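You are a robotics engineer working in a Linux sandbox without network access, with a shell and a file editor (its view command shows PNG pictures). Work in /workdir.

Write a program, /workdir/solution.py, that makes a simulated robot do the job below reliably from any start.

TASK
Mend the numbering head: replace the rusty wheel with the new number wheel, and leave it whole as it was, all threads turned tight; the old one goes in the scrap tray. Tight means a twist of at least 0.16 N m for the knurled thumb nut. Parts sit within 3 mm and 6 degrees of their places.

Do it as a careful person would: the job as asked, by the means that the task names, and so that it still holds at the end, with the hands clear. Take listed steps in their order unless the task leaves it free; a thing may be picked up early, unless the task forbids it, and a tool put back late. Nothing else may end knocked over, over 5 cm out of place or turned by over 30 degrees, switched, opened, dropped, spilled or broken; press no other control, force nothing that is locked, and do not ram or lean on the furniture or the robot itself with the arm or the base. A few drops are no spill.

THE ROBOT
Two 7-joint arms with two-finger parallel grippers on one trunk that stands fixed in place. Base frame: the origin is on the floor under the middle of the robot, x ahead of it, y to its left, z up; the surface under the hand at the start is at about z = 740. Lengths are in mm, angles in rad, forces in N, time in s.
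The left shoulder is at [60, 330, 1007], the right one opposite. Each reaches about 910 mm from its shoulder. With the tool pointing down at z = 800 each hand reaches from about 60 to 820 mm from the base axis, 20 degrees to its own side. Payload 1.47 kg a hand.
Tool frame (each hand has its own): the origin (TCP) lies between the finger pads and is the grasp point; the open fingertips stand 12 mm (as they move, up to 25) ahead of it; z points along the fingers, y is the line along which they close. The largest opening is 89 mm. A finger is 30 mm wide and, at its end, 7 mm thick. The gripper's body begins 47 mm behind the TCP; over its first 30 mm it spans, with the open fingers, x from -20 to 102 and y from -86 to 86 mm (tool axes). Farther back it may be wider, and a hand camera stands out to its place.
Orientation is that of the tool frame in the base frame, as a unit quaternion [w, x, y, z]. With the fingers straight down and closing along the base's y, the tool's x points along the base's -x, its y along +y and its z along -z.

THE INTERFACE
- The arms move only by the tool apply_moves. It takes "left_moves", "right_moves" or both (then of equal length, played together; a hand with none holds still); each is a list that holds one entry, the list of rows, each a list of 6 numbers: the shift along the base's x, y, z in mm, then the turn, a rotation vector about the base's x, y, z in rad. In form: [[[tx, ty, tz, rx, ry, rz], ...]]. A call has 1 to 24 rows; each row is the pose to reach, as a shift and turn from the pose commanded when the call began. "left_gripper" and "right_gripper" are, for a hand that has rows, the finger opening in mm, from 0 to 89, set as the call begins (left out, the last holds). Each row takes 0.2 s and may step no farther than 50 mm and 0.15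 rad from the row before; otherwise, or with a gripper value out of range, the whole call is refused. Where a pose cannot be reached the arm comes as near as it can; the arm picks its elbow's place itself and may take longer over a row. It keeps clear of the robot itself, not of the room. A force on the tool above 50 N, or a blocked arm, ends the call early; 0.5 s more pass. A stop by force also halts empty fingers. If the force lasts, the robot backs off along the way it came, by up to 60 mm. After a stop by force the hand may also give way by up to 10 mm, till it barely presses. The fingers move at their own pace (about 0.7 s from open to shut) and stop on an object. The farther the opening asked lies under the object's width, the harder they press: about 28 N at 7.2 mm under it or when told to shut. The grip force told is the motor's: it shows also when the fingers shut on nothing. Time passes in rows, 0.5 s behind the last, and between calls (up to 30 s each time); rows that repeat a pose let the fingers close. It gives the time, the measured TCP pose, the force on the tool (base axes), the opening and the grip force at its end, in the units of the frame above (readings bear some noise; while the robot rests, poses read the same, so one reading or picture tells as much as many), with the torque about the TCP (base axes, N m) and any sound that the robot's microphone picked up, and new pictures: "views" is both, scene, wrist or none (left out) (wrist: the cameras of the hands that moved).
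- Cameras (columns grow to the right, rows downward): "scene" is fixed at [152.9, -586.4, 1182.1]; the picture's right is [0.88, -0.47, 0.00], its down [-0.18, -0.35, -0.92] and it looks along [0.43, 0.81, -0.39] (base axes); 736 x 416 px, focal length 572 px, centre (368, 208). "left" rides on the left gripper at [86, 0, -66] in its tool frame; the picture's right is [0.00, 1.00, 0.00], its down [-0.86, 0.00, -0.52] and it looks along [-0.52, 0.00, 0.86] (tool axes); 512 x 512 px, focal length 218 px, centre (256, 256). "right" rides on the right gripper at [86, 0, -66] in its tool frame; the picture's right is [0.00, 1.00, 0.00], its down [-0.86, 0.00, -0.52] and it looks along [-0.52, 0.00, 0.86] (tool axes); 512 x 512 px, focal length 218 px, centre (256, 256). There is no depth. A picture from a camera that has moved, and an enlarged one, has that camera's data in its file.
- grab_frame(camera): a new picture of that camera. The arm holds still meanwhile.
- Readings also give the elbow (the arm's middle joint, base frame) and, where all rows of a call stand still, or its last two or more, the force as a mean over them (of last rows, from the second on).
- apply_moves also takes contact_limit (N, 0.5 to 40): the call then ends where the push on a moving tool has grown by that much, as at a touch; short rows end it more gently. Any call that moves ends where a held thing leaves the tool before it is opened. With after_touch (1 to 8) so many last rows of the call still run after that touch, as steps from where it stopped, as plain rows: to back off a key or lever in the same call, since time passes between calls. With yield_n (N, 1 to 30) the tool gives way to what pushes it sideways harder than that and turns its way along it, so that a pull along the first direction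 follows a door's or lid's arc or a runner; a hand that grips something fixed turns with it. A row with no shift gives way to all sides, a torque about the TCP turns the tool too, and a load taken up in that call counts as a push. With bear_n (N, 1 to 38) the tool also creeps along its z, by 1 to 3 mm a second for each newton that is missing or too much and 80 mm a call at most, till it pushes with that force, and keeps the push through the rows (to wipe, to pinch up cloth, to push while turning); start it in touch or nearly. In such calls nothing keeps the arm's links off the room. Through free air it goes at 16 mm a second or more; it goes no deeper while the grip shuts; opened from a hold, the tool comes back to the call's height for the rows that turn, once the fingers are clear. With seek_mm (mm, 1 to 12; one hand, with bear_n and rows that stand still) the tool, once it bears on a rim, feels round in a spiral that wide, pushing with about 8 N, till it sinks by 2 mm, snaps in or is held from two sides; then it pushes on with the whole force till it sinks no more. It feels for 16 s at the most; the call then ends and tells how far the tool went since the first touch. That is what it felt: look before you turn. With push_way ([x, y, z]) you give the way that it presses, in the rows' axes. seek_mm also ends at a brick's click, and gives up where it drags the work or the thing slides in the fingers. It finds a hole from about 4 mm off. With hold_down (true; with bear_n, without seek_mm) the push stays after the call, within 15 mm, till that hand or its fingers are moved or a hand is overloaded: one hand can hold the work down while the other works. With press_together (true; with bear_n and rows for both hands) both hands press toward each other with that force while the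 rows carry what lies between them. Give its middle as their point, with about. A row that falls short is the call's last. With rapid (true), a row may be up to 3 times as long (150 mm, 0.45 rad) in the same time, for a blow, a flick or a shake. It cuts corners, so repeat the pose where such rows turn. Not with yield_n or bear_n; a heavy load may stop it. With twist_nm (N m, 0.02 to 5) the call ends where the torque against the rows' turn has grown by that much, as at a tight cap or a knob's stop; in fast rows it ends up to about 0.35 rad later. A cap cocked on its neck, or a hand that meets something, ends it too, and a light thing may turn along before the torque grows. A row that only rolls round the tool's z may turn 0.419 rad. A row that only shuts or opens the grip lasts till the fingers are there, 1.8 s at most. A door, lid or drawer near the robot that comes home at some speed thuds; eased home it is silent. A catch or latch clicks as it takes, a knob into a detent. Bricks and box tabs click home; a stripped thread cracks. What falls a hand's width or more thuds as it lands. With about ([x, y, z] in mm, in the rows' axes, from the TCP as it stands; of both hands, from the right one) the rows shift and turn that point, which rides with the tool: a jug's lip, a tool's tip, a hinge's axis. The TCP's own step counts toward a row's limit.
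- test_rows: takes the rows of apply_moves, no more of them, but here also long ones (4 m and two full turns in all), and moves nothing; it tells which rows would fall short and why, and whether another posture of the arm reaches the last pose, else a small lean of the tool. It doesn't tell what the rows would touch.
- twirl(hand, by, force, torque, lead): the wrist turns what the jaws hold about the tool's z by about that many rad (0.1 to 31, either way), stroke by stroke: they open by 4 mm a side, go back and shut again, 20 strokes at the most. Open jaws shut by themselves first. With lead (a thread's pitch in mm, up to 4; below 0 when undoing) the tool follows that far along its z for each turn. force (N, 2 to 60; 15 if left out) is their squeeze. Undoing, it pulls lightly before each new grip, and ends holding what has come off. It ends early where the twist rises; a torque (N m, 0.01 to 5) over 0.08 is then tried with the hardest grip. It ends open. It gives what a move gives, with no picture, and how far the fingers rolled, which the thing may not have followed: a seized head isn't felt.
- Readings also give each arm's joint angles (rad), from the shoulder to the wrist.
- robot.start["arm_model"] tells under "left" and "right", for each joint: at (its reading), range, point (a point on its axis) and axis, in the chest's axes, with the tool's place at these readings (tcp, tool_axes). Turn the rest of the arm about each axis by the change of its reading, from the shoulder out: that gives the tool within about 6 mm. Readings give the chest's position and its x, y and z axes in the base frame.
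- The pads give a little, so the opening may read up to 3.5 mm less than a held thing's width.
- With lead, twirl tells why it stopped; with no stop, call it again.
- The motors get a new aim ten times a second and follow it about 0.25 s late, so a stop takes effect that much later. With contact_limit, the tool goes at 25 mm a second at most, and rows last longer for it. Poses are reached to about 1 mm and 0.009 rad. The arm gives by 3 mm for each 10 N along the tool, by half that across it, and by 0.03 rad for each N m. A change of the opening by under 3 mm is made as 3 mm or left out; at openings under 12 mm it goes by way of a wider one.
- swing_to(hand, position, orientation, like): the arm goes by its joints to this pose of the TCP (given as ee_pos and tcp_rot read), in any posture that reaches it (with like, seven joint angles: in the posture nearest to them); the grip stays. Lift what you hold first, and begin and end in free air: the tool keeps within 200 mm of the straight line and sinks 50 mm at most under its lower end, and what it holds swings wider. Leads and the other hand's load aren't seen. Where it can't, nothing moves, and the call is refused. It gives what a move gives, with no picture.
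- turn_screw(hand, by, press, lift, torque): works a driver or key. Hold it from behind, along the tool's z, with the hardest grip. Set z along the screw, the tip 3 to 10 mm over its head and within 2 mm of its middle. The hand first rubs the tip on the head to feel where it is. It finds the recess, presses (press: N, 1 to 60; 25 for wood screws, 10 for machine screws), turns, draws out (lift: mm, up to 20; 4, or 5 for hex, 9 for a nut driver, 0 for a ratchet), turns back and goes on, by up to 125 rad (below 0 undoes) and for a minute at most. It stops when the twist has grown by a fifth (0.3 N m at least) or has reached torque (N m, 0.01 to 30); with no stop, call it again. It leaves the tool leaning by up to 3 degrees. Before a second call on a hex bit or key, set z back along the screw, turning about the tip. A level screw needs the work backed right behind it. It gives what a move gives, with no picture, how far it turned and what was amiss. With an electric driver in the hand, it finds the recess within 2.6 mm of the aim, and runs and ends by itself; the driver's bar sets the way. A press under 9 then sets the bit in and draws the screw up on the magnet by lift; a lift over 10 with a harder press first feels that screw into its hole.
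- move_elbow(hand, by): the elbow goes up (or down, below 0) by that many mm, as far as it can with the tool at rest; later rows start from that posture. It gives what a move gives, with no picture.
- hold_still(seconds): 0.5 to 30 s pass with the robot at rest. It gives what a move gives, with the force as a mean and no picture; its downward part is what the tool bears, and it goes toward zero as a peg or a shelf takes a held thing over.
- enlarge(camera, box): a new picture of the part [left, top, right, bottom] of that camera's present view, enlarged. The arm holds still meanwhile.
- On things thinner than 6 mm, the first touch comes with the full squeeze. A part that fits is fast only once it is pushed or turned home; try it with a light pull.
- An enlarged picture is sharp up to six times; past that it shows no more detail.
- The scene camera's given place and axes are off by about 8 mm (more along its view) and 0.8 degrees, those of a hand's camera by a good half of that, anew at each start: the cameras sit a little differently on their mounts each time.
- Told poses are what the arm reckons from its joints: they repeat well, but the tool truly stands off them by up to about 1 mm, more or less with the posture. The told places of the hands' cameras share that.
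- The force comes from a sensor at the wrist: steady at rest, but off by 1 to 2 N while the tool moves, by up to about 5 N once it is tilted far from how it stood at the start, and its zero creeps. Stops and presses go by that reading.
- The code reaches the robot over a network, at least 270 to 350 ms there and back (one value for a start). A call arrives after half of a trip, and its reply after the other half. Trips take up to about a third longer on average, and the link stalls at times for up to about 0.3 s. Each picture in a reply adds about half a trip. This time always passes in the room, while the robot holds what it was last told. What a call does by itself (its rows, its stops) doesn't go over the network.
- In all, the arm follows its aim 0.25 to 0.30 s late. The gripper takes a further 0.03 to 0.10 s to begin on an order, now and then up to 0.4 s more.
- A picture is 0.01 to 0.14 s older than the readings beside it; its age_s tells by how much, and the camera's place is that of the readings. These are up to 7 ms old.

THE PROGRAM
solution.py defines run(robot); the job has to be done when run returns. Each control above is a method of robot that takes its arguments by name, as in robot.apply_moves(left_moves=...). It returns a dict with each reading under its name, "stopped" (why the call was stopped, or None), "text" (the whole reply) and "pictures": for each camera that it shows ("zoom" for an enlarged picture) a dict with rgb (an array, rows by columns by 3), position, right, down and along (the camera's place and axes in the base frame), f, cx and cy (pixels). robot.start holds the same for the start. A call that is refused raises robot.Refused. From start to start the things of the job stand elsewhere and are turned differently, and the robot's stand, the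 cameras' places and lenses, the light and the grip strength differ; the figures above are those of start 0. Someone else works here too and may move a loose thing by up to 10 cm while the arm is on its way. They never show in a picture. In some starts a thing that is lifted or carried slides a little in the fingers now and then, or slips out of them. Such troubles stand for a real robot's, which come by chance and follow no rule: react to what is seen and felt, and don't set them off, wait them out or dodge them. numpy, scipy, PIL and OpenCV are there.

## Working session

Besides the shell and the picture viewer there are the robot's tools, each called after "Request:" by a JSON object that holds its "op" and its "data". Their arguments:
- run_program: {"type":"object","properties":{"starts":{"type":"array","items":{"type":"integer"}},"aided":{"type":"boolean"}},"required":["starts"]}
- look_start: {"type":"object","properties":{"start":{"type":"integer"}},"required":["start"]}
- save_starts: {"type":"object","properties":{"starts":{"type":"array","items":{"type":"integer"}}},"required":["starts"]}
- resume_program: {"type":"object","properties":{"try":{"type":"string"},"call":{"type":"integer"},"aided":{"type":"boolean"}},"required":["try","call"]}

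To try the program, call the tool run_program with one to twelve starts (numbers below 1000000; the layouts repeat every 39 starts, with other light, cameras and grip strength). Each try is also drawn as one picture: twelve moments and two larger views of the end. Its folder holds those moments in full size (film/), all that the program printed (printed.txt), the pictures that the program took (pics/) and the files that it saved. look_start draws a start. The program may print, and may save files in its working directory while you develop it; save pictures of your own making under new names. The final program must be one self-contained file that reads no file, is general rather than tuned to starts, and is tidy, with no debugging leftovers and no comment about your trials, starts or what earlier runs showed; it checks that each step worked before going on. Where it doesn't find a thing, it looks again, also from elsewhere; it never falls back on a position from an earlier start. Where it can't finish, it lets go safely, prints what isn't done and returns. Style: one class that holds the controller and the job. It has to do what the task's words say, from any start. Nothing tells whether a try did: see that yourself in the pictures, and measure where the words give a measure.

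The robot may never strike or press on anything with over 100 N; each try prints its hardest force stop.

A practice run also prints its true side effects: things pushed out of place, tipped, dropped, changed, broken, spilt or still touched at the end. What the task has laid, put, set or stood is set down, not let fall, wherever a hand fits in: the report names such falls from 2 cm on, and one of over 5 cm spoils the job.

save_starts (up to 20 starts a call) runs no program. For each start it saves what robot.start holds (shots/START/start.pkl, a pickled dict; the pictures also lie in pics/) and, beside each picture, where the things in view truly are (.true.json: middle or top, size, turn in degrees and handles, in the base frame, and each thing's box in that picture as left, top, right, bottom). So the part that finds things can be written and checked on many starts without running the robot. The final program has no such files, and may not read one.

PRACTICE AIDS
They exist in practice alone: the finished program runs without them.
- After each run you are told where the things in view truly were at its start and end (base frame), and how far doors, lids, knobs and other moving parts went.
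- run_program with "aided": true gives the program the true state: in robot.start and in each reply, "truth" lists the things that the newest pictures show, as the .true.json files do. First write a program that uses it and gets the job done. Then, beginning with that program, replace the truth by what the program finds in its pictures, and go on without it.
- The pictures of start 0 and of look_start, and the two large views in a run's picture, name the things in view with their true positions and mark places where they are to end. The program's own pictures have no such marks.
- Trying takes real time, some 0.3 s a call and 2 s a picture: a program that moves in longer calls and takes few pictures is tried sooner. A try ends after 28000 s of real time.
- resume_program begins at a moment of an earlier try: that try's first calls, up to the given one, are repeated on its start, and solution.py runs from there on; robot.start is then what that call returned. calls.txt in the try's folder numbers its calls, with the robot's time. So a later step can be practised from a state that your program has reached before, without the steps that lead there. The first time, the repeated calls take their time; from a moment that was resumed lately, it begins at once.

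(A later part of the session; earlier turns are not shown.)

```bash
cd /workdir && sed -n 1,420p src/job.py
```

```text
# The robot.
ARM_LENGTH = 649.0      # from the shoulder to the wrist's middle, stretched out
WRIST_OFFSET = 76.0     # from the wrist's middle to the hand's axis
HAND_LENGTH = 247.0     # along that axis to the TCP
FINGERTIP = 24.9        # how far the shut fingertips stand below the TCP
FINGER_WIDTH = 30.0
FINGERS_IN_VIEW = 0.56  # the share of a hand camera's picture that lies above them
MOST_LEAN = 1.08        # away from the camera, with the fingers on the table
GIVE = 0.3              # how far the arm yields for each N on the tool
TOOL_DOWN = Rotation.from_rotvec([0, math.pi, 0])
TRAVEL_HEIGHT = 165.0   # of the TCP above the table: a held part clears the head
PLAY = 11.0             # by how much the fingers open wider than a loose part
ROLL_STEP = 0.4
STROKE = 14 * ROLL_STEP

# The twist that the nut is given, in N m, and the least reading that counts as tight.
TWIST_AIM = 0.26
TWIST_TIGHT = 0.2

# How far a guess may be off: sideways, in height, in tilt and in yaw.
ROUGH = (10, 10, 0.02, 0.2)
ON_TABLE = (4, 1.5, 0.03, 0.2)
IN_HAND = (3, 3, 0.08, 0.1)
ON_SHAFT = (1, 2, 0.02, 0.2)
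UNMOVED = (3, 0.7, 0.003, 0.03)
ASKEW = (3, 5, 0.2, 0.2)
#SPLIT


# ---------------------------------------------------------------- the controller and the job

class Mender:
    """Takes the head apart down to the rusty wheel and builds it up again with the new one.

    A step that has to be done again raises InterruptedError; RuntimeError ends the job.
    """

    def __init__(self, robot):
        self.robot = robot
        self.reading = robot.start
        self.table = 740.0
        self.hands = [self.make_hand("left", 1), self.make_hand("right", -1)]
        self.worker = None
        self.head = self.make_thing("numbering head", HEAD)
        self.tray = self.make_thing("scrap tray", TRAY)
        self.new = self.make_thing("new wheel", WHEEL)
        self.things = [self.head, self.tray, self.new]
        self.cell = 4.0
        self.ground = plane([600, 0, self.table], (480, 900), self.cell)
        self.bare = None
        self.blocked = []
        self.thread = 0.0
        self.to_do = ["take the head apart", "put the rusty wheel in the scrap tray",
                      "fit the new wheel", "put the head together and tighten the nut"]

    def make_hand(self, name, side):
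        """aim: the commanded pose; mount: the camera on the hand, as told; fix: its error."""
        start = self.robot.start
        shoulder = np.add(start["chest position"], start["arm_model"][name]["point"][0])
        hand = Record(name=name, side=side, shoulder=shoulder, fix=np.eye(4), tint=(0, 0),
                      lens=start["pictures"][name], part=None, grip=None)
        hand.aim = self.where(hand)
        hand.mount = inv(hand.aim) @ told_camera(hand.lens)
        return hand

    @staticmethod
    def make_thing(name, kind, seat=None):
        """shape: how it lies; seat: its foot's height in the head; oriented: its front is known."""
        return Record(name=name, kind=kind, shape=kind, seat=seat, pose=None,
                      on_shaft=seat is not None, oriented=seat is not None, dropped=False)

    # ------------------------------------------------------------ readings

    def where(self, hand):
        w, x, y, z = self.reading[hand.name + "_tcp_rot"]
        turn = Rotation.from_quat([x, y, z, w]) * TOOL_DOWN
        return pose(self.reading[hand.name + "_ee_pos"], tilt=turn.as_rotvec())

    def camera(self, hand):
        return self.where(hand) @ hand.mount @ hand.fix

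    def force(self, hand):
        return np.array(self.reading[hand.name + "_contact_force"])

    def twist(self, hand):
        return self.reading[hand.name + "_moment"][2]

    def opening(self, hand):
        return self.reading[hand.name + "_opening"]

    def other(self, hand):
        return self.hands[hand is self.hands[0]]

    def height(self, thing):
        return thing.pose[2, 3] - self.table

    @staticmethod
    def middle(part):
        return part.pose @ pose((sum(part.shape.box[:2]) / 2, 0, 0))

    # ------------------------------------------------------------ what an arm can do

    @staticmethod
    def spare(hand, at):
        """How much farther the arm could stretch at a pose."""
        x, y, z = carry(inv(at), hand.shoulder)
        return ARM_LENGTH - math.hypot(math.hypot(x, y) - WRIST_OFFSET, z - HAND_LENGTH)

    @staticmethod
    def bearing(hand, at):
        return math.atan2(at[1, 3] - hand.shoulder[1], at[0, 3] - hand.shoulder[0])

    def wrist(self, hand, at):
        """About what the last joint reads at a pose; it ends where the camera faces the arm."""
        return wrap(hand.side * (yaw_of(at) - self.bearing(hand, at)) + math.pi)

    def with_wrist(self, hand, at, angle):
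        return pose(at[:3, 3], self.bearing(hand, at) + hand.side * (angle + math.pi))

    def within_reach(self, hand, at):
        for _ in range(400):
            if self.spare(hand, at) >= 5:
                break
            at = pose(carry(pose(yaw=self.bearing(hand, at)), [-2, 0, 0])) @ at
        return at

    def wrist_turn(self, hand, goal):
        """The turn about z that leads to a pose without passing the last joint's end."""
        joint = self.reading[hand.name + "_joint angles"][6]
        now = joint + wrap(self.wrist(hand, hand.aim) - joint)
        then = now + wrap(self.wrist(hand, goal) - now)
        if abs(then) > math.pi + 0.1:
            then = wrap(then)
        return hand.side * (then - now) + self.bearing(hand, goal) - self.bearing(hand, hand.aim)

    def strain(self, hand, at):
        """A cost for a pose: nothing where it is easy, infinite where it is out of reach."""
        spare = self.spare(hand, at)
        if spare < 8 or hand.side * at[1, 3] < -230:
            return math.inf
        at_end = ramp(abs(self.wrist(hand, at)), 2.85, 3.05)
        return 4 * ramp(spare, 50, 8) + at_end * (2 + 12 * ramp(spare, 70, 30))

    # ------------------------------------------------------------ moving

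    def play(self, hand, rows, opening=None, **options):
        """Runs rows, and keeps track of the aim and the held part; False if they ended early."""
        last = np.array(rows[-1], float)
        options[hand.name + "_moves"] = [np.array(rows, float).tolist()]
        if opening is not None:
            options[hand.name + "_gripper"] = float(opening)
        self.reading = self.robot.apply_moves(**options)
        stopped = self.reading["stopped"] or ""
        short = "out of reach" in self.reading["text"]
        if "on the row's line" in stopped:
            gone = row_between(hand.aim, self.where(hand))[:3] @ last[:3] / norm(last[:3]) ** 2
            hand.aim = after_row(hand.aim, gone * last)
        elif stopped or short:
            hand.aim = self.where(hand)
        else:
            hand.aim = after_row(hand.aim, last)
            off = row_between(hand.aim, self.where(hand))
            if norm(last[:3]) > 10 and norm(self.force(hand)) < 3.5:
                share = 1 if norm(off[:3]) > 3 else np.array([0.1, 0.1, 0.3, 0.1, 0.1, 0.1])
                hand.aim = after_row(hand.aim, share * off)
        if hand.part:
            part = hand.part
            part.pose = self.where(hand) @ hand.grip
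            if "left the tool" in stopped or self.opening(hand) < part.kind.width - 6:
                hand.part, part.dropped = None, True
                part.on_shaft = apart(part.pose, self.head.pose) < 40
                self.wait(hand, part.kind.width + 15)
                raise InterruptedError(f"the {part.name} slipped from the fingers")
        return not stopped and not short

    def go(self, hand, goal, turn=None, step=48.0, **options):
        """Moves in a straight line; False if that ended early."""
        start = hand.aim
        if turn is None:
            turn = wrap(yaw_of(goal) - yaw_of(start))
        shift, lean = goal[:3, 3] - start[:3, 3], tilt_of(goal) - tilt_of(start)
        count = math.ceil(max(norm(shift) / step, (abs(turn) + norm(lean)) / 0.14, 1))
        way = [pose(start[:3, 3] + share * shift, yaw_of(start) + share * turn,
                    tilt_of(start) + share * lean) for share in np.arange(1, count + 1) / count]
        return all(self.play(hand, [row_between(hand.aim, at) for at in way[k:k + 20]], **options)
                   for k in range(0, count, 20))

    def wait(self, hand, opening=None, rows=1):
        self.play(hand, np.zeros((rows, 6)), opening)

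    def rise(self, hand):
        """Goes up to the travel height: first straight, then toward the arm if it has to."""
        top = at_height(hand.aim, self.table + TRAVEL_HEIGHT)
        for _ in range(3):
            climb = top[2, 3] - hand.aim[2, 3]
            if climb < 5:
                return
            if self.spare(hand, top) < 5:
                self.go(hand, raised(hand.aim, min(35, climb)), step=25)
            self.go(hand, self.within_reach(hand, top), step=25)

    def cross(self, hand, goal, opening=None):
        """Goes to a pose, or as near over it as the travel height and the reach allow."""
        self.rise(hand)
        goal = self.within_reach(hand, at_height(goal, max(goal[2, 3], self.table + TRAVEL_HEIGHT)))
        for _ in range(3):
            if self.go(hand, goal, self.wrist_turn(hand, goal), opening=opening):
                return
        if apart(self.where(hand), goal) > 30:
            raise InterruptedError(f"the {hand.name} arm can't get through")

    def swing(self, hand, goal):
        """Goes to a pose high over the table, into the plain posture with the elbow up."""
        x, y, z, w = (Rotation.from_matrix(goal[:3, :3]) * TOOL_DOWN).as_quat().tolist()
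        joints = [-hand.side * self.bearing(hand, goal), 0, 0, 1.7, 0, 1.4, self.wrist(hand, goal)]
        try:
            self.reading = self.robot.swing_to(hand=hand.name, position=goal[:3, 3].tolist(),
                                               orientation=[w, x, y, z], like=joints)
            hand.aim = self.where(hand)
        except self.robot.Refused:
            self.cross(hand, goal)

    def is_twisted(self, hand):
        return abs(self.reading[hand.name + "_joint angles"][2]) > 1.1

    def rest(self, hand):
        """Takes a hand out of the way, and lets a twisted arm unwind there."""
        aside = self.with_wrist(hand, pose((440, hand.side * 460, self.table + 340)),
                                math.copysign(2.5, self.wrist(hand, hand.aim)))
        if norm(row_between(hand.aim, aside)[:3]) > 30:
            self.cross(hand, aside)
        if self.is_twisted(hand) and not hand.part:
            self.swing(hand, aside)

    def travel(self, hand, goal, opening=None):
        self.rest(self.other(hand))
        if self.is_twisted(hand) and not hand.part and apart(hand.aim, goal) > 60:
            self.rest(hand)
        self.cross(hand, goal, opening)

    def lower(self, hand, goal, limit=8.0):
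        """Goes to a pose and stops at a touch; gives how far above the pose the hand stayed."""
        for _ in range(2):
            arrived = self.go(hand, goal, contact_limit=limit)
            left = self.where(hand)[2, 3] - goal[2, 3]
            if arrived or left < 6:
                break
        return left

    def let_go(self, hand, opening):
        part, hand.part = hand.part, None
        self.wait(hand, opening)
        if self.opening(hand) < part.kind.width + 3:
            self.wait(hand, opening + 4, rows=4)

    # ------------------------------------------------------------ looking

    def look(self, hand, point=None, radius=None):
        """A view from a hand's camera: all of it, or enlarged round a point."""
        if point is None:
            picture = self.robot.grab_frame(camera=hand.name)["pictures"][hand.name]
        else:
            size = len(hand.lens["rgb"])
            local = carry(inv(self.camera(hand)), point)
            scale = hand.lens["f"] / max(local[2], 1)
            half = int(np.clip(scale * radius, size / 12, size / 2))
            u, v = np.clip(size / 2 + scale * local[:2], half, size - half).astype(int).tolist()
            box = [u - half, v - half, u + half, v + half]
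            picture = self.robot.enlarge(camera=hand.name, box=box)["pictures"]["zoom"]
        return make_view(picture, told_camera(picture) @ hand.fix, hand.tint)

    def look_at(self, hand, kind, at, margin):
        front, back, half, top = kind.box
        return self.look(hand, carry(at, [(front + back) / 2, 0, top / 2]),
                         max(half, (back - front) / 2) + margin)

    def ground_under(self, at):
        """The level that a part rests on at a place: the base, the tray's floor or the table."""
        for thing, top in ((self.head, BASE_TOP), (self.tray, TRAY_FLOOR)):
            if thing.pose is not None and outside(thing.kind.box, (inv(thing.pose) @ at)[:3, 3]) < 0:
                return self.table + top
        return self.table

    def settled(self, at):
        """A part's pose as seen, made level on the ground unless it lies on something else."""
        flat = level(at, self.ground_under(at))
        return flat if abs(at[2, 3] - flat[2, 3]) < 4 and norm(tilt_of(at)) < 0.1 else at

    def note(self, thing, found):
        """Takes over where a thing was seen; a wheel that has moved may show any digit."""
        if thing.shape is not thing.kind:
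            thing.oriented = thing.kind is not WHEEL
        elif thing.kind.round and thing.pose is not None:
            turned = yaw_of(found) - yaw_of(thing.pose)
            found = found @ pose(yaw=wrap(turned, DIGIT_ANGLE) - turned)
            if apart(found, thing.pose) > 6 or abs(wrap(turned, DIGIT_ANGLE)) > 0.15:
                thing.oriented = thing.kind is not WHEEL
        thing.pose = found

    def read(self, part, view):
        turned = read_wheel(view, part.pose) if part.shape is WHEEL else None
        if turned is not None:
            part.pose, part.oriented = turned, True

    def spot(self, hand, thing):
        """Rough poses, the likeliest first, at which a hand's camera may be showing a thing."""
        wide, kind = self.look(hand), thing.kind
        area = level(hand.aim, self.table)[:3, 3], 1.5 * (wide.camera[2, 3] - self.table)
        twins = [other.pose for other in self.things
                 if other is not thing and other.kind is kind and not other.on_shaft]
        rough = []
        for shape in (kind, *kind.fallen[1:]) if thing.dropped else (kind,):
            seen = [at for at in blobs(wide, shape, *area) if not thing.dropped
                    or project(wide, at[:3, 3])[1] < FINGERS_IN_VIEW * len(wide.rgb)]
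            rough += [at for at in seen[:5] if all(apart(at, known) > 25 for known in twins + rough)]
        return rough if thing.pose is None else sorted(rough, key=lambda at: apart(at, thing.pose))

    def sight(self, hand, thing):
        """Looks for a thing from where the hand is; True if it was found."""
        kind, eye = thing.kind, self.camera(hand)[:3, 3]
        for guess in self.spot(hand, thing):
            ray = (eye - guess[:3, 3]) / (eye[2] - self.table)
            if kind.width:
                z = self.ground_under(pose(ray * BASE_TOP) @ guess)
                guess = pose(ray * (z - self.table)) @ guess
            view = self.look_at(hand, kind, guess, 35 if kind.width else 75)
            shape, found = identify(view, kind, guess, 35, ROUGH)
            if found is None and thing.dropped and apart(guess, thing.pose) < 200:
                shape, found = identify(view, kind, pose(10 * ray) @ guess, 35, ASKEW, 0.68)
            if found is not None and abs(found[2, 3] - guess[2, 3]) < 28:
                thing.shape = shape
                self.note(thing, self.settled(found) if kind.width else level(found, self.table))
                return True
        return False

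    def search(self, thing, hand):
        """Looks for a thing from here, then from higher up, then from all over the table."""
        if self.sight(hand, thing):
            return
        lookouts = [(each, self.with_wrist(each, pose((x, each.side * y, self.table + 300)), angle))
                    for each in (hand, self.other(hand))
                    for x, y, angle in ((560, 120, -2.6), (620, 380, -2.7), (420, 0, -2.4),
                                        (430, 520, -2.7), (520, 200, -1.2))]
        if thing.pose is not None:
            above = self.within_reach(hand, level(thing.pose, self.table + 260))
            lookouts[:0] = [(hand, self.with_wrist(hand, above, angle)) for angle in (-2.7, -1.4)]
        for each, at in lookouts:
            self.travel(each, at, None if each.part else 89)
            if self.sight(each, thing):
                return
        raise RuntimeError(f"the {thing.name} is nowhere to be seen")

    def see_head(self, hand):
        """Takes the head's exact pose anew, from above it."""
        view = self.look(hand, carry(self.head.pose, 50 * UP), 90)
        found = best_fit(view, STAND, [self.head.pose], UNMOVED)
        if found is None:
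            self.search(self.head, hand)
            raise InterruptedError("the head has been moved")
        self.head.pose = level(found @ pose(NUT_FOOT * UP), self.table)

    def see_on_shaft(self, part):
        """Looks at the head from its front, and finds whether and how a part sits on the shaft."""
        hand = self.worker
        fronts = [self.head.pose @ pose(TRAVEL_HEIGHT * UP, turn * DIGIT_ANGLE)
                  for turn in (-0.5, 0, 0.5)]
        self.travel(hand, min(fronts, key=lambda at: abs(self.wrist_turn(hand, at))), 56)
        self.see_head(hand)
        seat = raised(self.head.pose, part.seat)
        view = self.look_at(hand, part.kind, raised(seat, 8), 25)
        guesses = [raised(seat, lift) @ pose(yaw=turn) for turn in part.kind.turns
                   if turn < DIGIT_ANGLE for lift in np.arange(0, SHAFT_TIP + 2 - part.seat, 4)]
        found = best_fit(view, part.kind, guesses, ON_SHAFT, 0.45)
        part.on_shaft = found is not None and found[2, 3] > seat[2, 3] - 4 and apart(found, seat) < 6
        if part.on_shaft:
            self.note(part, found)
            self.read(part, view)
        return part.on_shaft

    def see_held(self, hand):
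        """Measures how the held part lies in the fingers; False if it isn't seen there."""
        part = hand.part
        view = self.look_at(hand, part.kind, part.pose, 16)
        guesses = [raised(part.pose, -slid) @ pose(yaw=turn)
                   for turn in part.kind.turns if turn < DIGIT_ANGLE for slid in (0, 4)]
        found = best_fit(view, part.shape, guesses, IN_HAND, 0.5)
        if found is not None:
            self.note(part, found)
            self.read(part, view)
            hand.grip = inv(self.where(hand)) @ part.pose
        return found is not None

    # ------------------------------------------------------------ getting to know the work place

    def survey(self):
        """Finds the things of the job, and maps where the table is bare."""
        views = []
        for hand in sorted(self.hands, key=lambda hand: hand.side * hand.aim[1, 3]):
            self.swing(hand, pose((520, hand.side * 210, self.table + 340)))
        for hand in self.hands:
            view = self.look(hand)
            red, blue, _ = tints(view, plane([520, hand.side * 100, self.table], (130, 250), 8), 2)
            hand.tint = view.tint = np.add(hand.tint, [np.median(red), np.median(blue)])
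            views.append(view)
        missing = [thing for thing in self.things
                   if not any(self.sight(hand, thing) for hand in self.hands)]
        for thing in missing:
            self.search(thing, self.hands[0])
        bare = np.zeros(self.ground.shape[:2], bool)
        for view in views:
            red, blue, light = tints(view, self.ground, 2)
            bare |= (np.hypot(red, blue) < 0.05) & (light > 45)
            eye = view.camera[:3, 3]
            rays = (eye - self.ground) / (eye[2] - self.table)
            for at, shape in self.solids():
                for z in np.linspace(0, shape.box[3], 5):
                    behind = carry(inv(at), self.ground + z * rays)
                    bare |= outside(shape.box, behind, shape.round) < 18
        self.bare = cv2.morphologyEx(bare.astype(np.uint8), cv2.MORPH_CLOSE, np.ones((5, 5))) > 0
```

```bash
cd /workdir && sed -n 420,900p src/job.py; cat tools/build.py
```

```text
        self.bare = cv2.morphologyEx(bare.astype(np.uint8), cv2.MORPH_CLOSE, np.ones((5, 5))) > 0

    def choose_worker(self):
        """The hand that works on the head: it has to reach it, and better the rest too."""
        def cost(hand):
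            beyond = sum(self.spare(hand, raised(thing.pose, 25)) < 10
                         for thing in (self.tray, self.new))
            return self.strain(hand, raised(self.head.pose, SHAFT_TIP)) + 3 * beyond, \
                -self.spare(hand, self.head.pose)

        self.worker = min(self.hands, key=cost)

    def picture_head(self, hand, at):
        """Goes to a pose and sees the head; gives the told camera and the head as seen by it."""
        self.travel(hand, at, 89)
        view = self.look(hand, carry(self.head.pose, 60 * UP), 95)
        found = recognise(view, HEAD, self.head.pose, 45, ROUGH, 0.7)
        return None if found is None else Record(hand=hand, camera=view.camera, head=found)

    def calibrate(self):
        """Finds how the cameras truly sit: the head stands level, and stays put as a hand turns."""
        for attempt in range(4):
            self.choose_worker()
            hand, helper = self.worker, self.other(self.worker)
            above = raised(self.head.pose, TRAVEL_HEIGHT + 15 * attempt)
            afar = self.within_reach(helper, raised(above, 50))
            shots = [self.picture_head(helper, self.with_wrist(helper, afar, -2.85))]
            inward = -hand.side * math.copysign(1, self.wrist(hand, above))
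            shots += [self.picture_head(hand, above @ pose(yaw=inward * turn))
                      for turn in (0, 1.1, 2.2)]
            front, shots = shots[1], [shot for shot in shots if shot]
            if front and sum(shot.hand is hand for shot in shots) > 1 and self.reconcile(shots):
                self.head.pose = pose(self.head.pose[:3, 3], yaw_of(front.head))
                self.head.kind = STAND
                return
            self.search(self.head, hand)
        raise RuntimeError("the pictures of the head don't agree")

    def reconcile(self, shots):
        """Solves for the cameras' errors and the head's place; False if the shots disagree."""
        turns, equations, values = {}, [], []
        for shot in shots:
            axes = shot.camera[:3, :3]
            turn = turns.setdefault(shot.hand.name, pose(tilt=-tilt_of(shot.head) @ axes))
            nut = carry(shot.camera @ turn @ inv(shot.camera) @ shot.head, NUT_TOP * UP)
            equations.append(np.hstack([-axes * (hand is shot.hand) for hand in self.hands]
                                       + [np.eye(3, 2)]))
            values.append(nut - (self.table + NUT_TOP) * UP)
        equations, values = np.vstack(equations), np.concatenate(values)
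        answer = np.linalg.lstsq(equations, values, rcond=None)[0]
        if abs(equations @ answer - values).max() > 1.5 or abs(answer[:6]).max() > 30:
            return False
        for hand, shift in zip(self.hands, (answer[:3], answer[3:6])):
            hand.fix = pose(shift) @ turns.get(hand.name, np.eye(4))
        self.head.pose = pose((*answer[6:], self.table))
        return True

    def feel_height(self):
        """Touches the nut's top with shut fingers, which tells the height of all else."""
        hand = self.worker
        touch = pose(carry(self.head.pose, (NUT_TOP + FINGERTIP) * UP), yaw_of(hand.aim))
        self.travel(hand, touch, 0)
        self.wait(hand, rows=4)
        for _ in range(3):
            self.go(hand, raised(touch, -15), contact_limit=5)
            self.go(hand, raised(hand.aim, -2.8))
            if self.where(hand)[2, 3] > hand.aim[2, 3] + 1.6:
                error = self.where(hand)[2, 3] - touch[2, 3]
                self.table += error
                for thing in self.things:
                    thing.pose = raised(thing.pose, error)
                for each in self.hands:
                    each.fix = pose(error * each.mount[2, :3]) @ each.fix
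                self.rise(hand)
                return
        raise RuntimeError("the nut can't be felt where it is seen")

    def list_parts(self):
        """The parts that have to come off, from the nut down to the rusty wheel."""
        hand = self.worker
        angle, z = np.meshgrid(np.linspace(-0.5, 0.5, 9), np.linspace(3, 8, 4))
        rim = np.dstack([-21 * np.cos(angle), 21 * np.sin(angle), z])
        seats = STACK_FOOT + WHEEL_HEIGHT * np.arange(WHEELS)[::-1]
        for back in (0, 30, 60):
            self.travel(hand, self.head.pose @ pose((-back, 0, 0)), 56)
            view = self.look(hand, carry(self.head.pose, 65 * UP), 55)
            shares = [rust(*tints(view, carry(self.head.pose, rim + seat * UP), 0.5)[:2]).mean()
                      for seat in seats]
            if max(shares) > 0.15:
                break
        else:
            raise RuntimeError("no rusty wheel is to be seen in the head")
        rusty = int(np.argmax(shares))
        self.new.seat = seats[rusty]
        parts = [self.make_thing("thumb nut", NUT, NUT_FOOT),
                 self.make_thing("end plate", PLATE, PLATE_FOOT),
                 *(self.make_thing("number wheel", WHEEL, seat) for seat in seats[:rusty]),
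                 self.make_thing("rusty wheel", RUSTY, seats[rusty])]
        for part in parts:
            part.pose = raised(self.head.pose, part.seat)
        self.things += parts
        return parts

    # ------------------------------------------------------------ room to work in

    def solids(self, but=None):
        """The poses and shapes of what stands on the table."""
        return [(self.head.pose, COLUMN)] + [(thing.pose, thing.shape) for thing in self.things
                                             if thing is not but and not thing.on_shaft]

    def heights(self, but):
        """A map of how high things stand; what isn't known as bare table counts as tall."""
        heights = np.where(self.bare, 0, 400)
        for at, shape in self.solids(but):
            covered = outside(shape.box, carry(inv(at), self.ground), shape.round) < 0
            heights = np.maximum(heights, covered * shape.box[3])
        return heights

    def cells(self, points):
        """Where some points lie in a map of the table."""
        cells = np.rint((points[:, :2] - self.ground[0, 0, :2]) / self.cell).astype(int)
        return tuple(np.clip(cells, 0, np.array(self.bare.shape) - 1).T)

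    def distance_to(self, mask):
        return cv2.distanceTransform(np.uint8(~mask), cv2.DIST_L2, 5) * self.cell

    def best_pose(self, part, choices, shut=False):
        """Of some (hand, pose, cost), the hand and pose that cost least, counting what is near."""
        points = hand_points(0 if shut else part.kind.width + PLAY)
        solids, room = self.solids(part), self.distance_to(~self.bare)

        def cost(choice):
            hand, at, extra = choice
            placed = carry(at, points)
            gaps = np.array([gap_to(*solid, placed) for solid in solids])
            overlap = np.maximum([*3 - gaps, self.table - placed[:, 2].min()], 0).sum()
            unknown = np.mean(ramp(room[self.cells(placed)], 20, 0) ** 2)
            return (extra + 2 * ramp(gaps, 15, 3).sum() + 12 * overlap + 600 * unknown
                    + self.strain(hand, at) + 0.4 * abs(self.wrist_turn(hand, at)))

        best = min(choices, key=cost)
        return best[0], best[1], cost(best)

    def free_spot(self, part, hands, avoid):
        """A place on the bare table, near the head, where these hands can get at a part."""
        def away(point):
            return norm(self.ground[..., :2] - point[:2], axis=2)

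        heights = self.heights(part)
        lacks = [125 - self.distance_to(heights > 60), 4 * (80 - self.distance_to(heights > 0)),
                 380 - self.ground[..., 0]]
        lacks += [4 * (70 - away(at[:3, 3])) for at in avoid]
        for hand in hands:
            lacks += [3 * (away(hand.shoulder) - 610), 340 - away(hand.shoulder),
                      3 * (-130 - hand.side * self.ground[..., 1])]
        lacks += [0.2 * (220 - away(twin.pose[:3, 3])) for twin in self.things
                  if twin is not part and twin.kind is part.kind and not twin.on_shaft]
        cost = np.maximum(lacks, 0).sum(axis=0) + 0.1 * away(self.head.pose[:3, 3])
        return level(pose(self.ground[np.unravel_index(cost.argmin(), cost.shape)]), self.table)

    def turning_place(self, hand):
        """A place on the table with room for the hand to lean far over, toward its arm."""
        room = self.distance_to((self.heights(hand.part) > 0) & (self.ground[..., 0] > 340))
        track = np.outer(np.arange(-80, 281, 40), [1, 0, 0])
        places = [level(pose(hand.shoulder, bearing), self.table) @ pose((far, 0, 0), math.pi + turn)
                  for bearing, far, turn in product(np.arange(-15, 16) * 0.06, (540, 500),
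                                                    (0, -0.3, 0.3, -0.6, 0.6))]

        def cost(at):
            lack = np.maximum(125 - room[self.cells(carry(at, track))], 0)
            return norm(lack) + 20 * abs(self.wrist(hand, at)) + 0.03 * apart(at, hand.aim)

        return min(places, key=cost)

    # ------------------------------------------------------------ taking and setting down

    @staticmethod
    def grasps(part, shifts=(0,), leans=(0,)):
        """The hand poses that hold a part by two parallel faces, with enough of them covered."""
        spots = (-13, 15, 43) if part.kind is PLATE else (0,)
        yaws = (np.arange(10) + 0.5) * DIGIT_ANGLE if part.shape.round else (0, math.pi)
        corners = [(shift + np.sign(lean) * FINGER_WIDTH / 2, lean)
                   for shift, lean in product(shifts, leans)]
        return [part.pose @ pose((spot, 0, 0), yaw)
                @ leaning((x, 0, part.shape.grip_height - FINGERTIP), lean)
                for spot, yaw, (x, lean) in product(spots, yaws, corners) if x * lean < 4.5]

    @staticmethod
    def is_square(part, grip):
        """Whether a part held like this can be mounted or stood up without a new grasp."""
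        any_turn = part.shape.round and (part.shape is not WHEEL or not part.oriented)
        return ((any_turn or abs(yaw_of(grip)) < 0.6 * DIGIT_ANGLE) and norm(tilt_of(grip)) < 0.06
                and abs(grip[0, 3]) < max(part.shape.box[1:3]) / 2)

    def choose_grasp(self, part, wanted, unread=()):
        """A hand and a grasp for a loose part; one that needs a second grasp later costs more."""
        choices = []
        for at in self.grasps(part, (0, -6, 6, -11, 11), (0, -0.2, 0.2, -0.4, 0.4, -0.55, 0.55)):
            square = self.is_square(part, inv(at) @ part.pose)
            cost = 40 * norm(tilt_of(at)) + 0.4 * abs((inv(at) @ self.middle(part))[0, 3])
            cost += 6 * sum(abs(yaw_of(inv(before) @ at)) < 1 for before in unread)
            cost += 30 * sum(apart(before, at) < 8 and abs(yaw_of(inv(before) @ at)) < 0.3
                             for before in self.blocked)
            choices += [(hand, at, cost + 10 * (not square or hand is not wanted))
                        for hand in self.hands]
        hand, at, cost = self.best_pose(part, choices)
        if cost == math.inf:
            raise RuntimeError(f"the {part.name} is out of reach")
        return hand, at, cost

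    def descend(self, hand, part, goal, leeway):
        if self.lower(hand, goal) > leeway:
            self.blocked.append(goal)
            raise InterruptedError(f"the hand met something on its way to the {part.name}")

    def grip(self, hand, part, grasp):
        """Goes down over a part, shuts the fingers and checks that they hold it."""
        self.descend(hand, part, grasp, 2.5)
        self.wait(hand, 0)
        if self.opening(hand) > part.kind.width + 3:
            self.wait(hand, rows=3)
        if abs(self.opening(hand) - part.kind.width) > 3.5:
            self.wait(hand, max(self.opening(hand) + 4, part.kind.width + PLAY))
            raise InterruptedError(f"the fingers missed the {part.name}")
        self.hold(hand, part)

    def hold(self, hand, part):
        hand.part, hand.grip = part, inv(self.where(hand)) @ part.pose
        hand.grip[1, 3] = 0

    def way_out(self, part):
        """The shift along the ground that brings a part most into the open."""
        outline = carry(part.pose, part.shape.edges(1000 * UP)[:, :3] * [1, 1, 0.4])
        solids, room = self.solids(part), self.distance_to(~self.bare)

        def cost(shift):
            gaps = np.array([[gap_to(*solid, outline + share * shift) for solid in solids]
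                             for share in np.linspace(0.1, 1, 10)])
            fall = self.ground_under(part.pose) - self.ground_under(pose(shift) @ part.pose)
            return (np.maximum(-gaps, 0).sum() / 10 + ramp(gaps[-1], 25, 0).sum() + abs(fall)
                    + 3 * ramp(room[self.cells(outline + shift)], 60, 0).mean())

        return min(np.vstack([ring_edge(far, 0, 72)[:, :3] for far in (25, 50)]), key=cost)

    def drag_free(self, part):
        """Presses shut fingers lightly on a part that they can't get round, and slides it away."""
        top = carry(self.middle(part), part.shape.box[3] * UP) + FINGERTIP * UP
        hand, press, _ = self.best_pose(part, [
            (hand, pose(top, k * math.tau / 24), 0) for hand, k in product(self.hands, range(24))
        ], shut=True)
        shift = self.way_out(part)
        self.travel(hand, press, 0)
        if self.lower(hand, raised(press, -4), 5) < 10:
            self.go(hand, raised(hand.aim, -2.5))
            self.go(hand, pose(shift) @ hand.aim, contact_limit=15)
        self.blocked.clear()

    def find(self, part, wanted):
        """Looks where a part is now: on the shaft, or else somewhere on the table."""
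        if part.on_shaft and self.see_on_shaft(part):
            return
        part.pose = level(part.pose, self.ground_under(part.pose))
        hand, grasp, _ = self.choose_grasp(part, wanted)
        self.travel(hand, level(grasp, grasp[2, 3]), 70)
        self.search(part, hand)
        if part.dropped and apart(part.pose, self.tray.pose) < 130:
            self.sight(hand, self.tray)

    def pick_up(self, part, wanted):
        """Takes a loose part after a last look from just above it, which also reads its digits."""
        unread = []
        for _ in range(6):
            hand, grasp, cost = self.choose_grasp(part, wanted, unread)
            cost += 30 * sum(apart(before, grasp) < 30 for before in self.blocked)
            if part.dropped and part.shape.quarters != 1 and cost > 80:
                self.drag_free(part)
                raise InterruptedError(f"the {part.name} is hemmed in")
            hover = raised(grasp, max(20, part.shape.box[3] + 3))
            off = row_between(hand.aim, hover)
            if norm(off[:3]) < 8 and norm(off[3:]) < 0.15:
                self.go(hand, hover)
                self.grip(hand, part, grasp)
                self.rise(hand)
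                return hand
            self.travel(hand, hover, part.kind.width + PLAY)
            self.descend(hand, part, hover, 5)
            view = self.look_at(hand, part.kind, part.pose, 14)
            part.shape, found = identify(view, part.kind, part.pose, 15, ON_TABLE, 0.72)
            if found is None:
                raise InterruptedError(f"the {part.name} is no longer where it was seen")
            self.note(part, found)
            self.read(part, view)
            part.pose = self.settled(part.pose)
            unread = unread + [hover] if part.shape is WHEEL and not part.oriented else []
        raise InterruptedError(f"no grasp suits the {part.name}")

    def draw_off(self, hand):
        """Lifts the held part off the shaft, giving way where it binds."""
        part = hand.part
        for _ in range(4):
            if self.go(hand, raised(hand.aim, max(SHAFT_TIP + 5 - self.height(part), 1)),
                       contact_limit=12):
                part.on_shaft = False
                self.rise(hand)
                return
            self.go(hand, pose(GIVE * self.force(hand)) @ hand.aim)
        self.let_go(hand, part.kind.width + 15)
        raise InterruptedError(f"the {part.name} sticks on the shaft")

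    def take_off(self, part):
        """Takes the topmost part off the shaft."""
        hand = self.worker
        if part.kind is NUT:
            self.unscrew(hand, part)
        else:
            part.pose = level(part.pose, part.pose[2, 3])
            clear = [at for at in self.grasps(part)
                     if abs(yaw_of(inv(self.head.pose) @ at)) < 0.6 * DIGIT_ANGLE]
            grasp = min(clear, key=lambda at: self.strain(hand, raised(at, 20))
                        + 0.4 * abs(self.wrist_turn(hand, at)) + apart(at, self.middle(part)))
            self.travel(hand, grasp, part.kind.width + 15)
            self.go(hand, at_height(grasp, self.table + SHAFT_TIP + 28))
            self.grip(hand, part, grasp)
        self.draw_off(hand)
        return hand

    def set_down(self, hand, at):
        """Lowers the held part, from a hand pose, till it stands; False if it met something."""
        part = hand.part
        self.travel(hand, at)
        self.go(hand, raised(at, 32), step=30)
        if not 1 < self.lower(hand, raised(at, -6), 6) < 11:
            self.rise(hand)
            return False
        self.let_go(hand, part.kind.width + PLAY)
        part.pose = level(part.pose, self.ground_under(part.pose))
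        self.rise(hand)
        return True

    def park(self, hand, wanted=None):
        """Sets the held part on a free spot that the hand which needs it next reaches too."""
        part, tried = hand.part, []
        for _ in range(3):
            self.see_held(hand)
            spot = self.free_spot(part, (hand, wanted or self.worker), tried)
            turned = self.with_wrist(hand, spot, np.clip(self.wrist(hand, hand.aim), -2.6, 2.6))
            if self.set_down(hand, turned @ pose(yaw=yaw_of(hand.grip)) @ inv(hand.grip)):
                return True
            tried.append(spot)
        raise RuntimeError(f"there is no room for the {part.name}")

    def tip_over(self, hand, part, edge):
        """Lets a part go, grips it anew and tips it over an edge of its foot, toward the camera."""
        grasp = edge @ leaning((1.3 + FINGER_WIDTH * math.cos(MOST_LEAN), 0, 1.3), MOST_LEAN)
        tipped = edge @ pose(tilt=(0, -math.pi / 2, 0)) @ inv(edge) @ grasp
        self.let_go(hand, 1.45 * part.kind.width)
        self.go(hand, raised(hand.aim, 5))
        self.go(hand, raised(grasp, 6))
        self.grip(hand, part, grasp)
        self.go(hand, raised(grasp, 18))
        self.go(hand, raised(tipped, 18))
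        self.lower(hand, raised(tipped, -4), 5)

    def stand_up(self, hand):
        """Turns a part that had fallen over the right way up, by quarter turns on the table."""
        part, shape = hand.part, hand.part.shape
        if not self.is_square(part, hand.grip):
            self.park(hand, hand)
            return
        at = raised(self.turning_place(hand), shape.grip_height)
        self.travel(hand, at)
        self.see_held(hand)
        if self.lower(hand, raised(at, -6), 6) > 15:
            raise InterruptedError(f"there is no room to turn the {part.name} over")
        edge = level(part.pose, self.table) @ pose(yaw=-yaw_of(hand.grip))
        for length in (-shape.box[0], shape.box[3])[:shape.quarters]:
            edge = edge @ pose((-length, 0, 0))
            self.tip_over(hand, part, edge)
        self.let_go(hand, part.kind.width + PLAY)
        part.shape, part.pose = part.kind, edge @ pose((-part.kind.box[1], 0, 0))
        self.go(hand, raised(hand.aim, 40))
        self.go(hand, raised(part.pose, TRAVEL_HEIGHT))

    def tray_pose(self, part, hands):
        """A hand and a pose that set a wheel in the tray, and the cost of that."""
        places = [self.tray.pose @ pose((x, y, TRAY_FLOOR + part.kind.grip_height), yaw)
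                  for x, y in product((-20, -10, 0, 10, 20), (-12, 0, 12))
                  for yaw in np.arange(12) * math.tau / 12]
        return self.best_pose(part, [
            (hand, at @ pose(tilt=(0, lean, 0)),
             10 * (hand is not self.worker) + 0.1 * apart(at, self.tray.pose) - 60 * lean)
            for hand, at, lean in product(hands, places, (0, -0.2, -0.4))])

    def in_tray(self, part):
        return outside(TRAY.box, (inv(self.tray.pose) @ part.pose)[:3, 3]) < -15

    def scrap(self, hand):
        """Sets the held wheel down in the tray, or within reach of the hand that can."""
        part = hand.part
        for _ in range(4):
            wanted, at, cost = self.tray_pose(part, self.hands)
            if cost == math.inf:
                raise RuntimeError("the scrap tray is out of reach")
            if wanted is not hand:
                _, at, own = self.tray_pose(part, [hand])
                if hand is self.worker or own > cost + 20:
                    self.park(hand, wanted)
                    return False
            before = self.tray.pose
            self.travel(hand, raised(at, TRAVEL_HEIGHT))
            self.search(self.tray, hand)
            if apart(self.tray.pose, before) > 12:
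                continue
            self.see_held(hand)
            at = self.tray_pose(part, [hand])[1]
            lowest = carry(at @ hand.grip, ring_edge(21, 0, 10)[:, :3])[:, 2].min()
            if self.set_down(hand, raised(at, self.table + TRAY_FLOOR - lowest)):
                self.search(self.tray, hand)
                self.search(part, hand)
                return self.in_tray(part)
        return False

    # ------------------------------------------------------------ putting parts on the shaft

    def move_part(self, hand, moves, **options):
        """Runs moves, given as poses in base axes, about the held part's origin."""
        pivot = pose((hand.aim @ hand.grip)[:3, 3])
        return self.play(hand, [row_between(hand.aim, pivot @ move @ inv(pivot) @ hand.aim)
                                for move in moves], **options)

    def wobble(self, hand, push):
        """Rocks the part round, so that its bore's low side hooks over the edge it rests on."""
        moves = []
        for share in np.arange(1, 21) / 20:
            way = carry(pose(yaw=2 * math.tau * share), [min(1, 4 * math.sin(math.pi * share)), 0, 0])
            moves.append(pose(-push * way - 1.5 * UP, tilt=0.05 * np.cross(UP, way)))
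        self.move_part(hand, moves)

    def slide_on(self, hand, foot, enough):
        """Pushes the held part down the shaft toward a height, till it is near enough."""
        part = hand.part
        for push in (2.5, 2.5, 3.5, 4.5, None):
            self.go(hand, raised(hand.aim, foot - 4 - self.height(part)), contact_limit=7)
            if self.height(part) < foot + enough:
                return
            if push:
                self.wobble(hand, push)
        self.draw_off(hand)
        raise InterruptedError(f"the {part.name} doesn't go down the shaft")

    def mount(self, hand):
        """Puts the held part in its place in the head; True once it is seen to sit right."""
        part = hand.part

        def held_well():
            return self.see_held(hand) and part.oriented and self.is_square(part, hand.grip)

        def seated():
            seat = raised(self.head.pose, part.seat)
            if part.kind is NUT:
                seat = self.stroke_start(hand, part.seat, -1) @ pose(
                    -NUT.grip_height * UP, yaw_of(hand.grip))
            return seat @ inv(hand.grip)

        if not (hand is self.worker and held_well()):
            self.park(hand)
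            return False
        self.travel(hand, seated())
        self.see_head(hand)
        if not held_well():
            return False
        self.go(hand, raised(seated(), SHAFT_TIP + 5 - part.seat))
        part.on_shaft = True
        if part.kind is NUT:
            self.start_thread(hand, part)
            self.screw_down(hand, part)
        else:
            self.slide_on(hand, part.seat, 5)
            self.let_go(hand, part.kind.width + 15)
        if not self.see_on_shaft(part):
            return False
"""build.py dev|final [extra]: writes solution.py (and src/core.py, the final text)"""
import sys,os
R='/workdir/'
g=open(R+'src/glyphs.txt').read().split() if os.path.exists(R+'src/glyphs.txt') else ['00'*24]*10
core=open(R+'src/see.py').read().replace('@GLYPHS@',''.join(f'    "{x}",\n' for x in g))
if os.path.exists(R+'src/job.py'):
    head,job=open(R+'src/job.py').read().split('#SPLIT\n')
    core=core.replace('\n# The digits 0 to 9',head+'\n# The digits 0 to 9')+job
open(R+'src/core.py','w').write(core)
if len(sys.argv)>1:
    open(R+'solution.py','w').write(core+''.join(open(R+f'src/{x}.py').read() for x in sys.argv[1:] if x!='final'))
```

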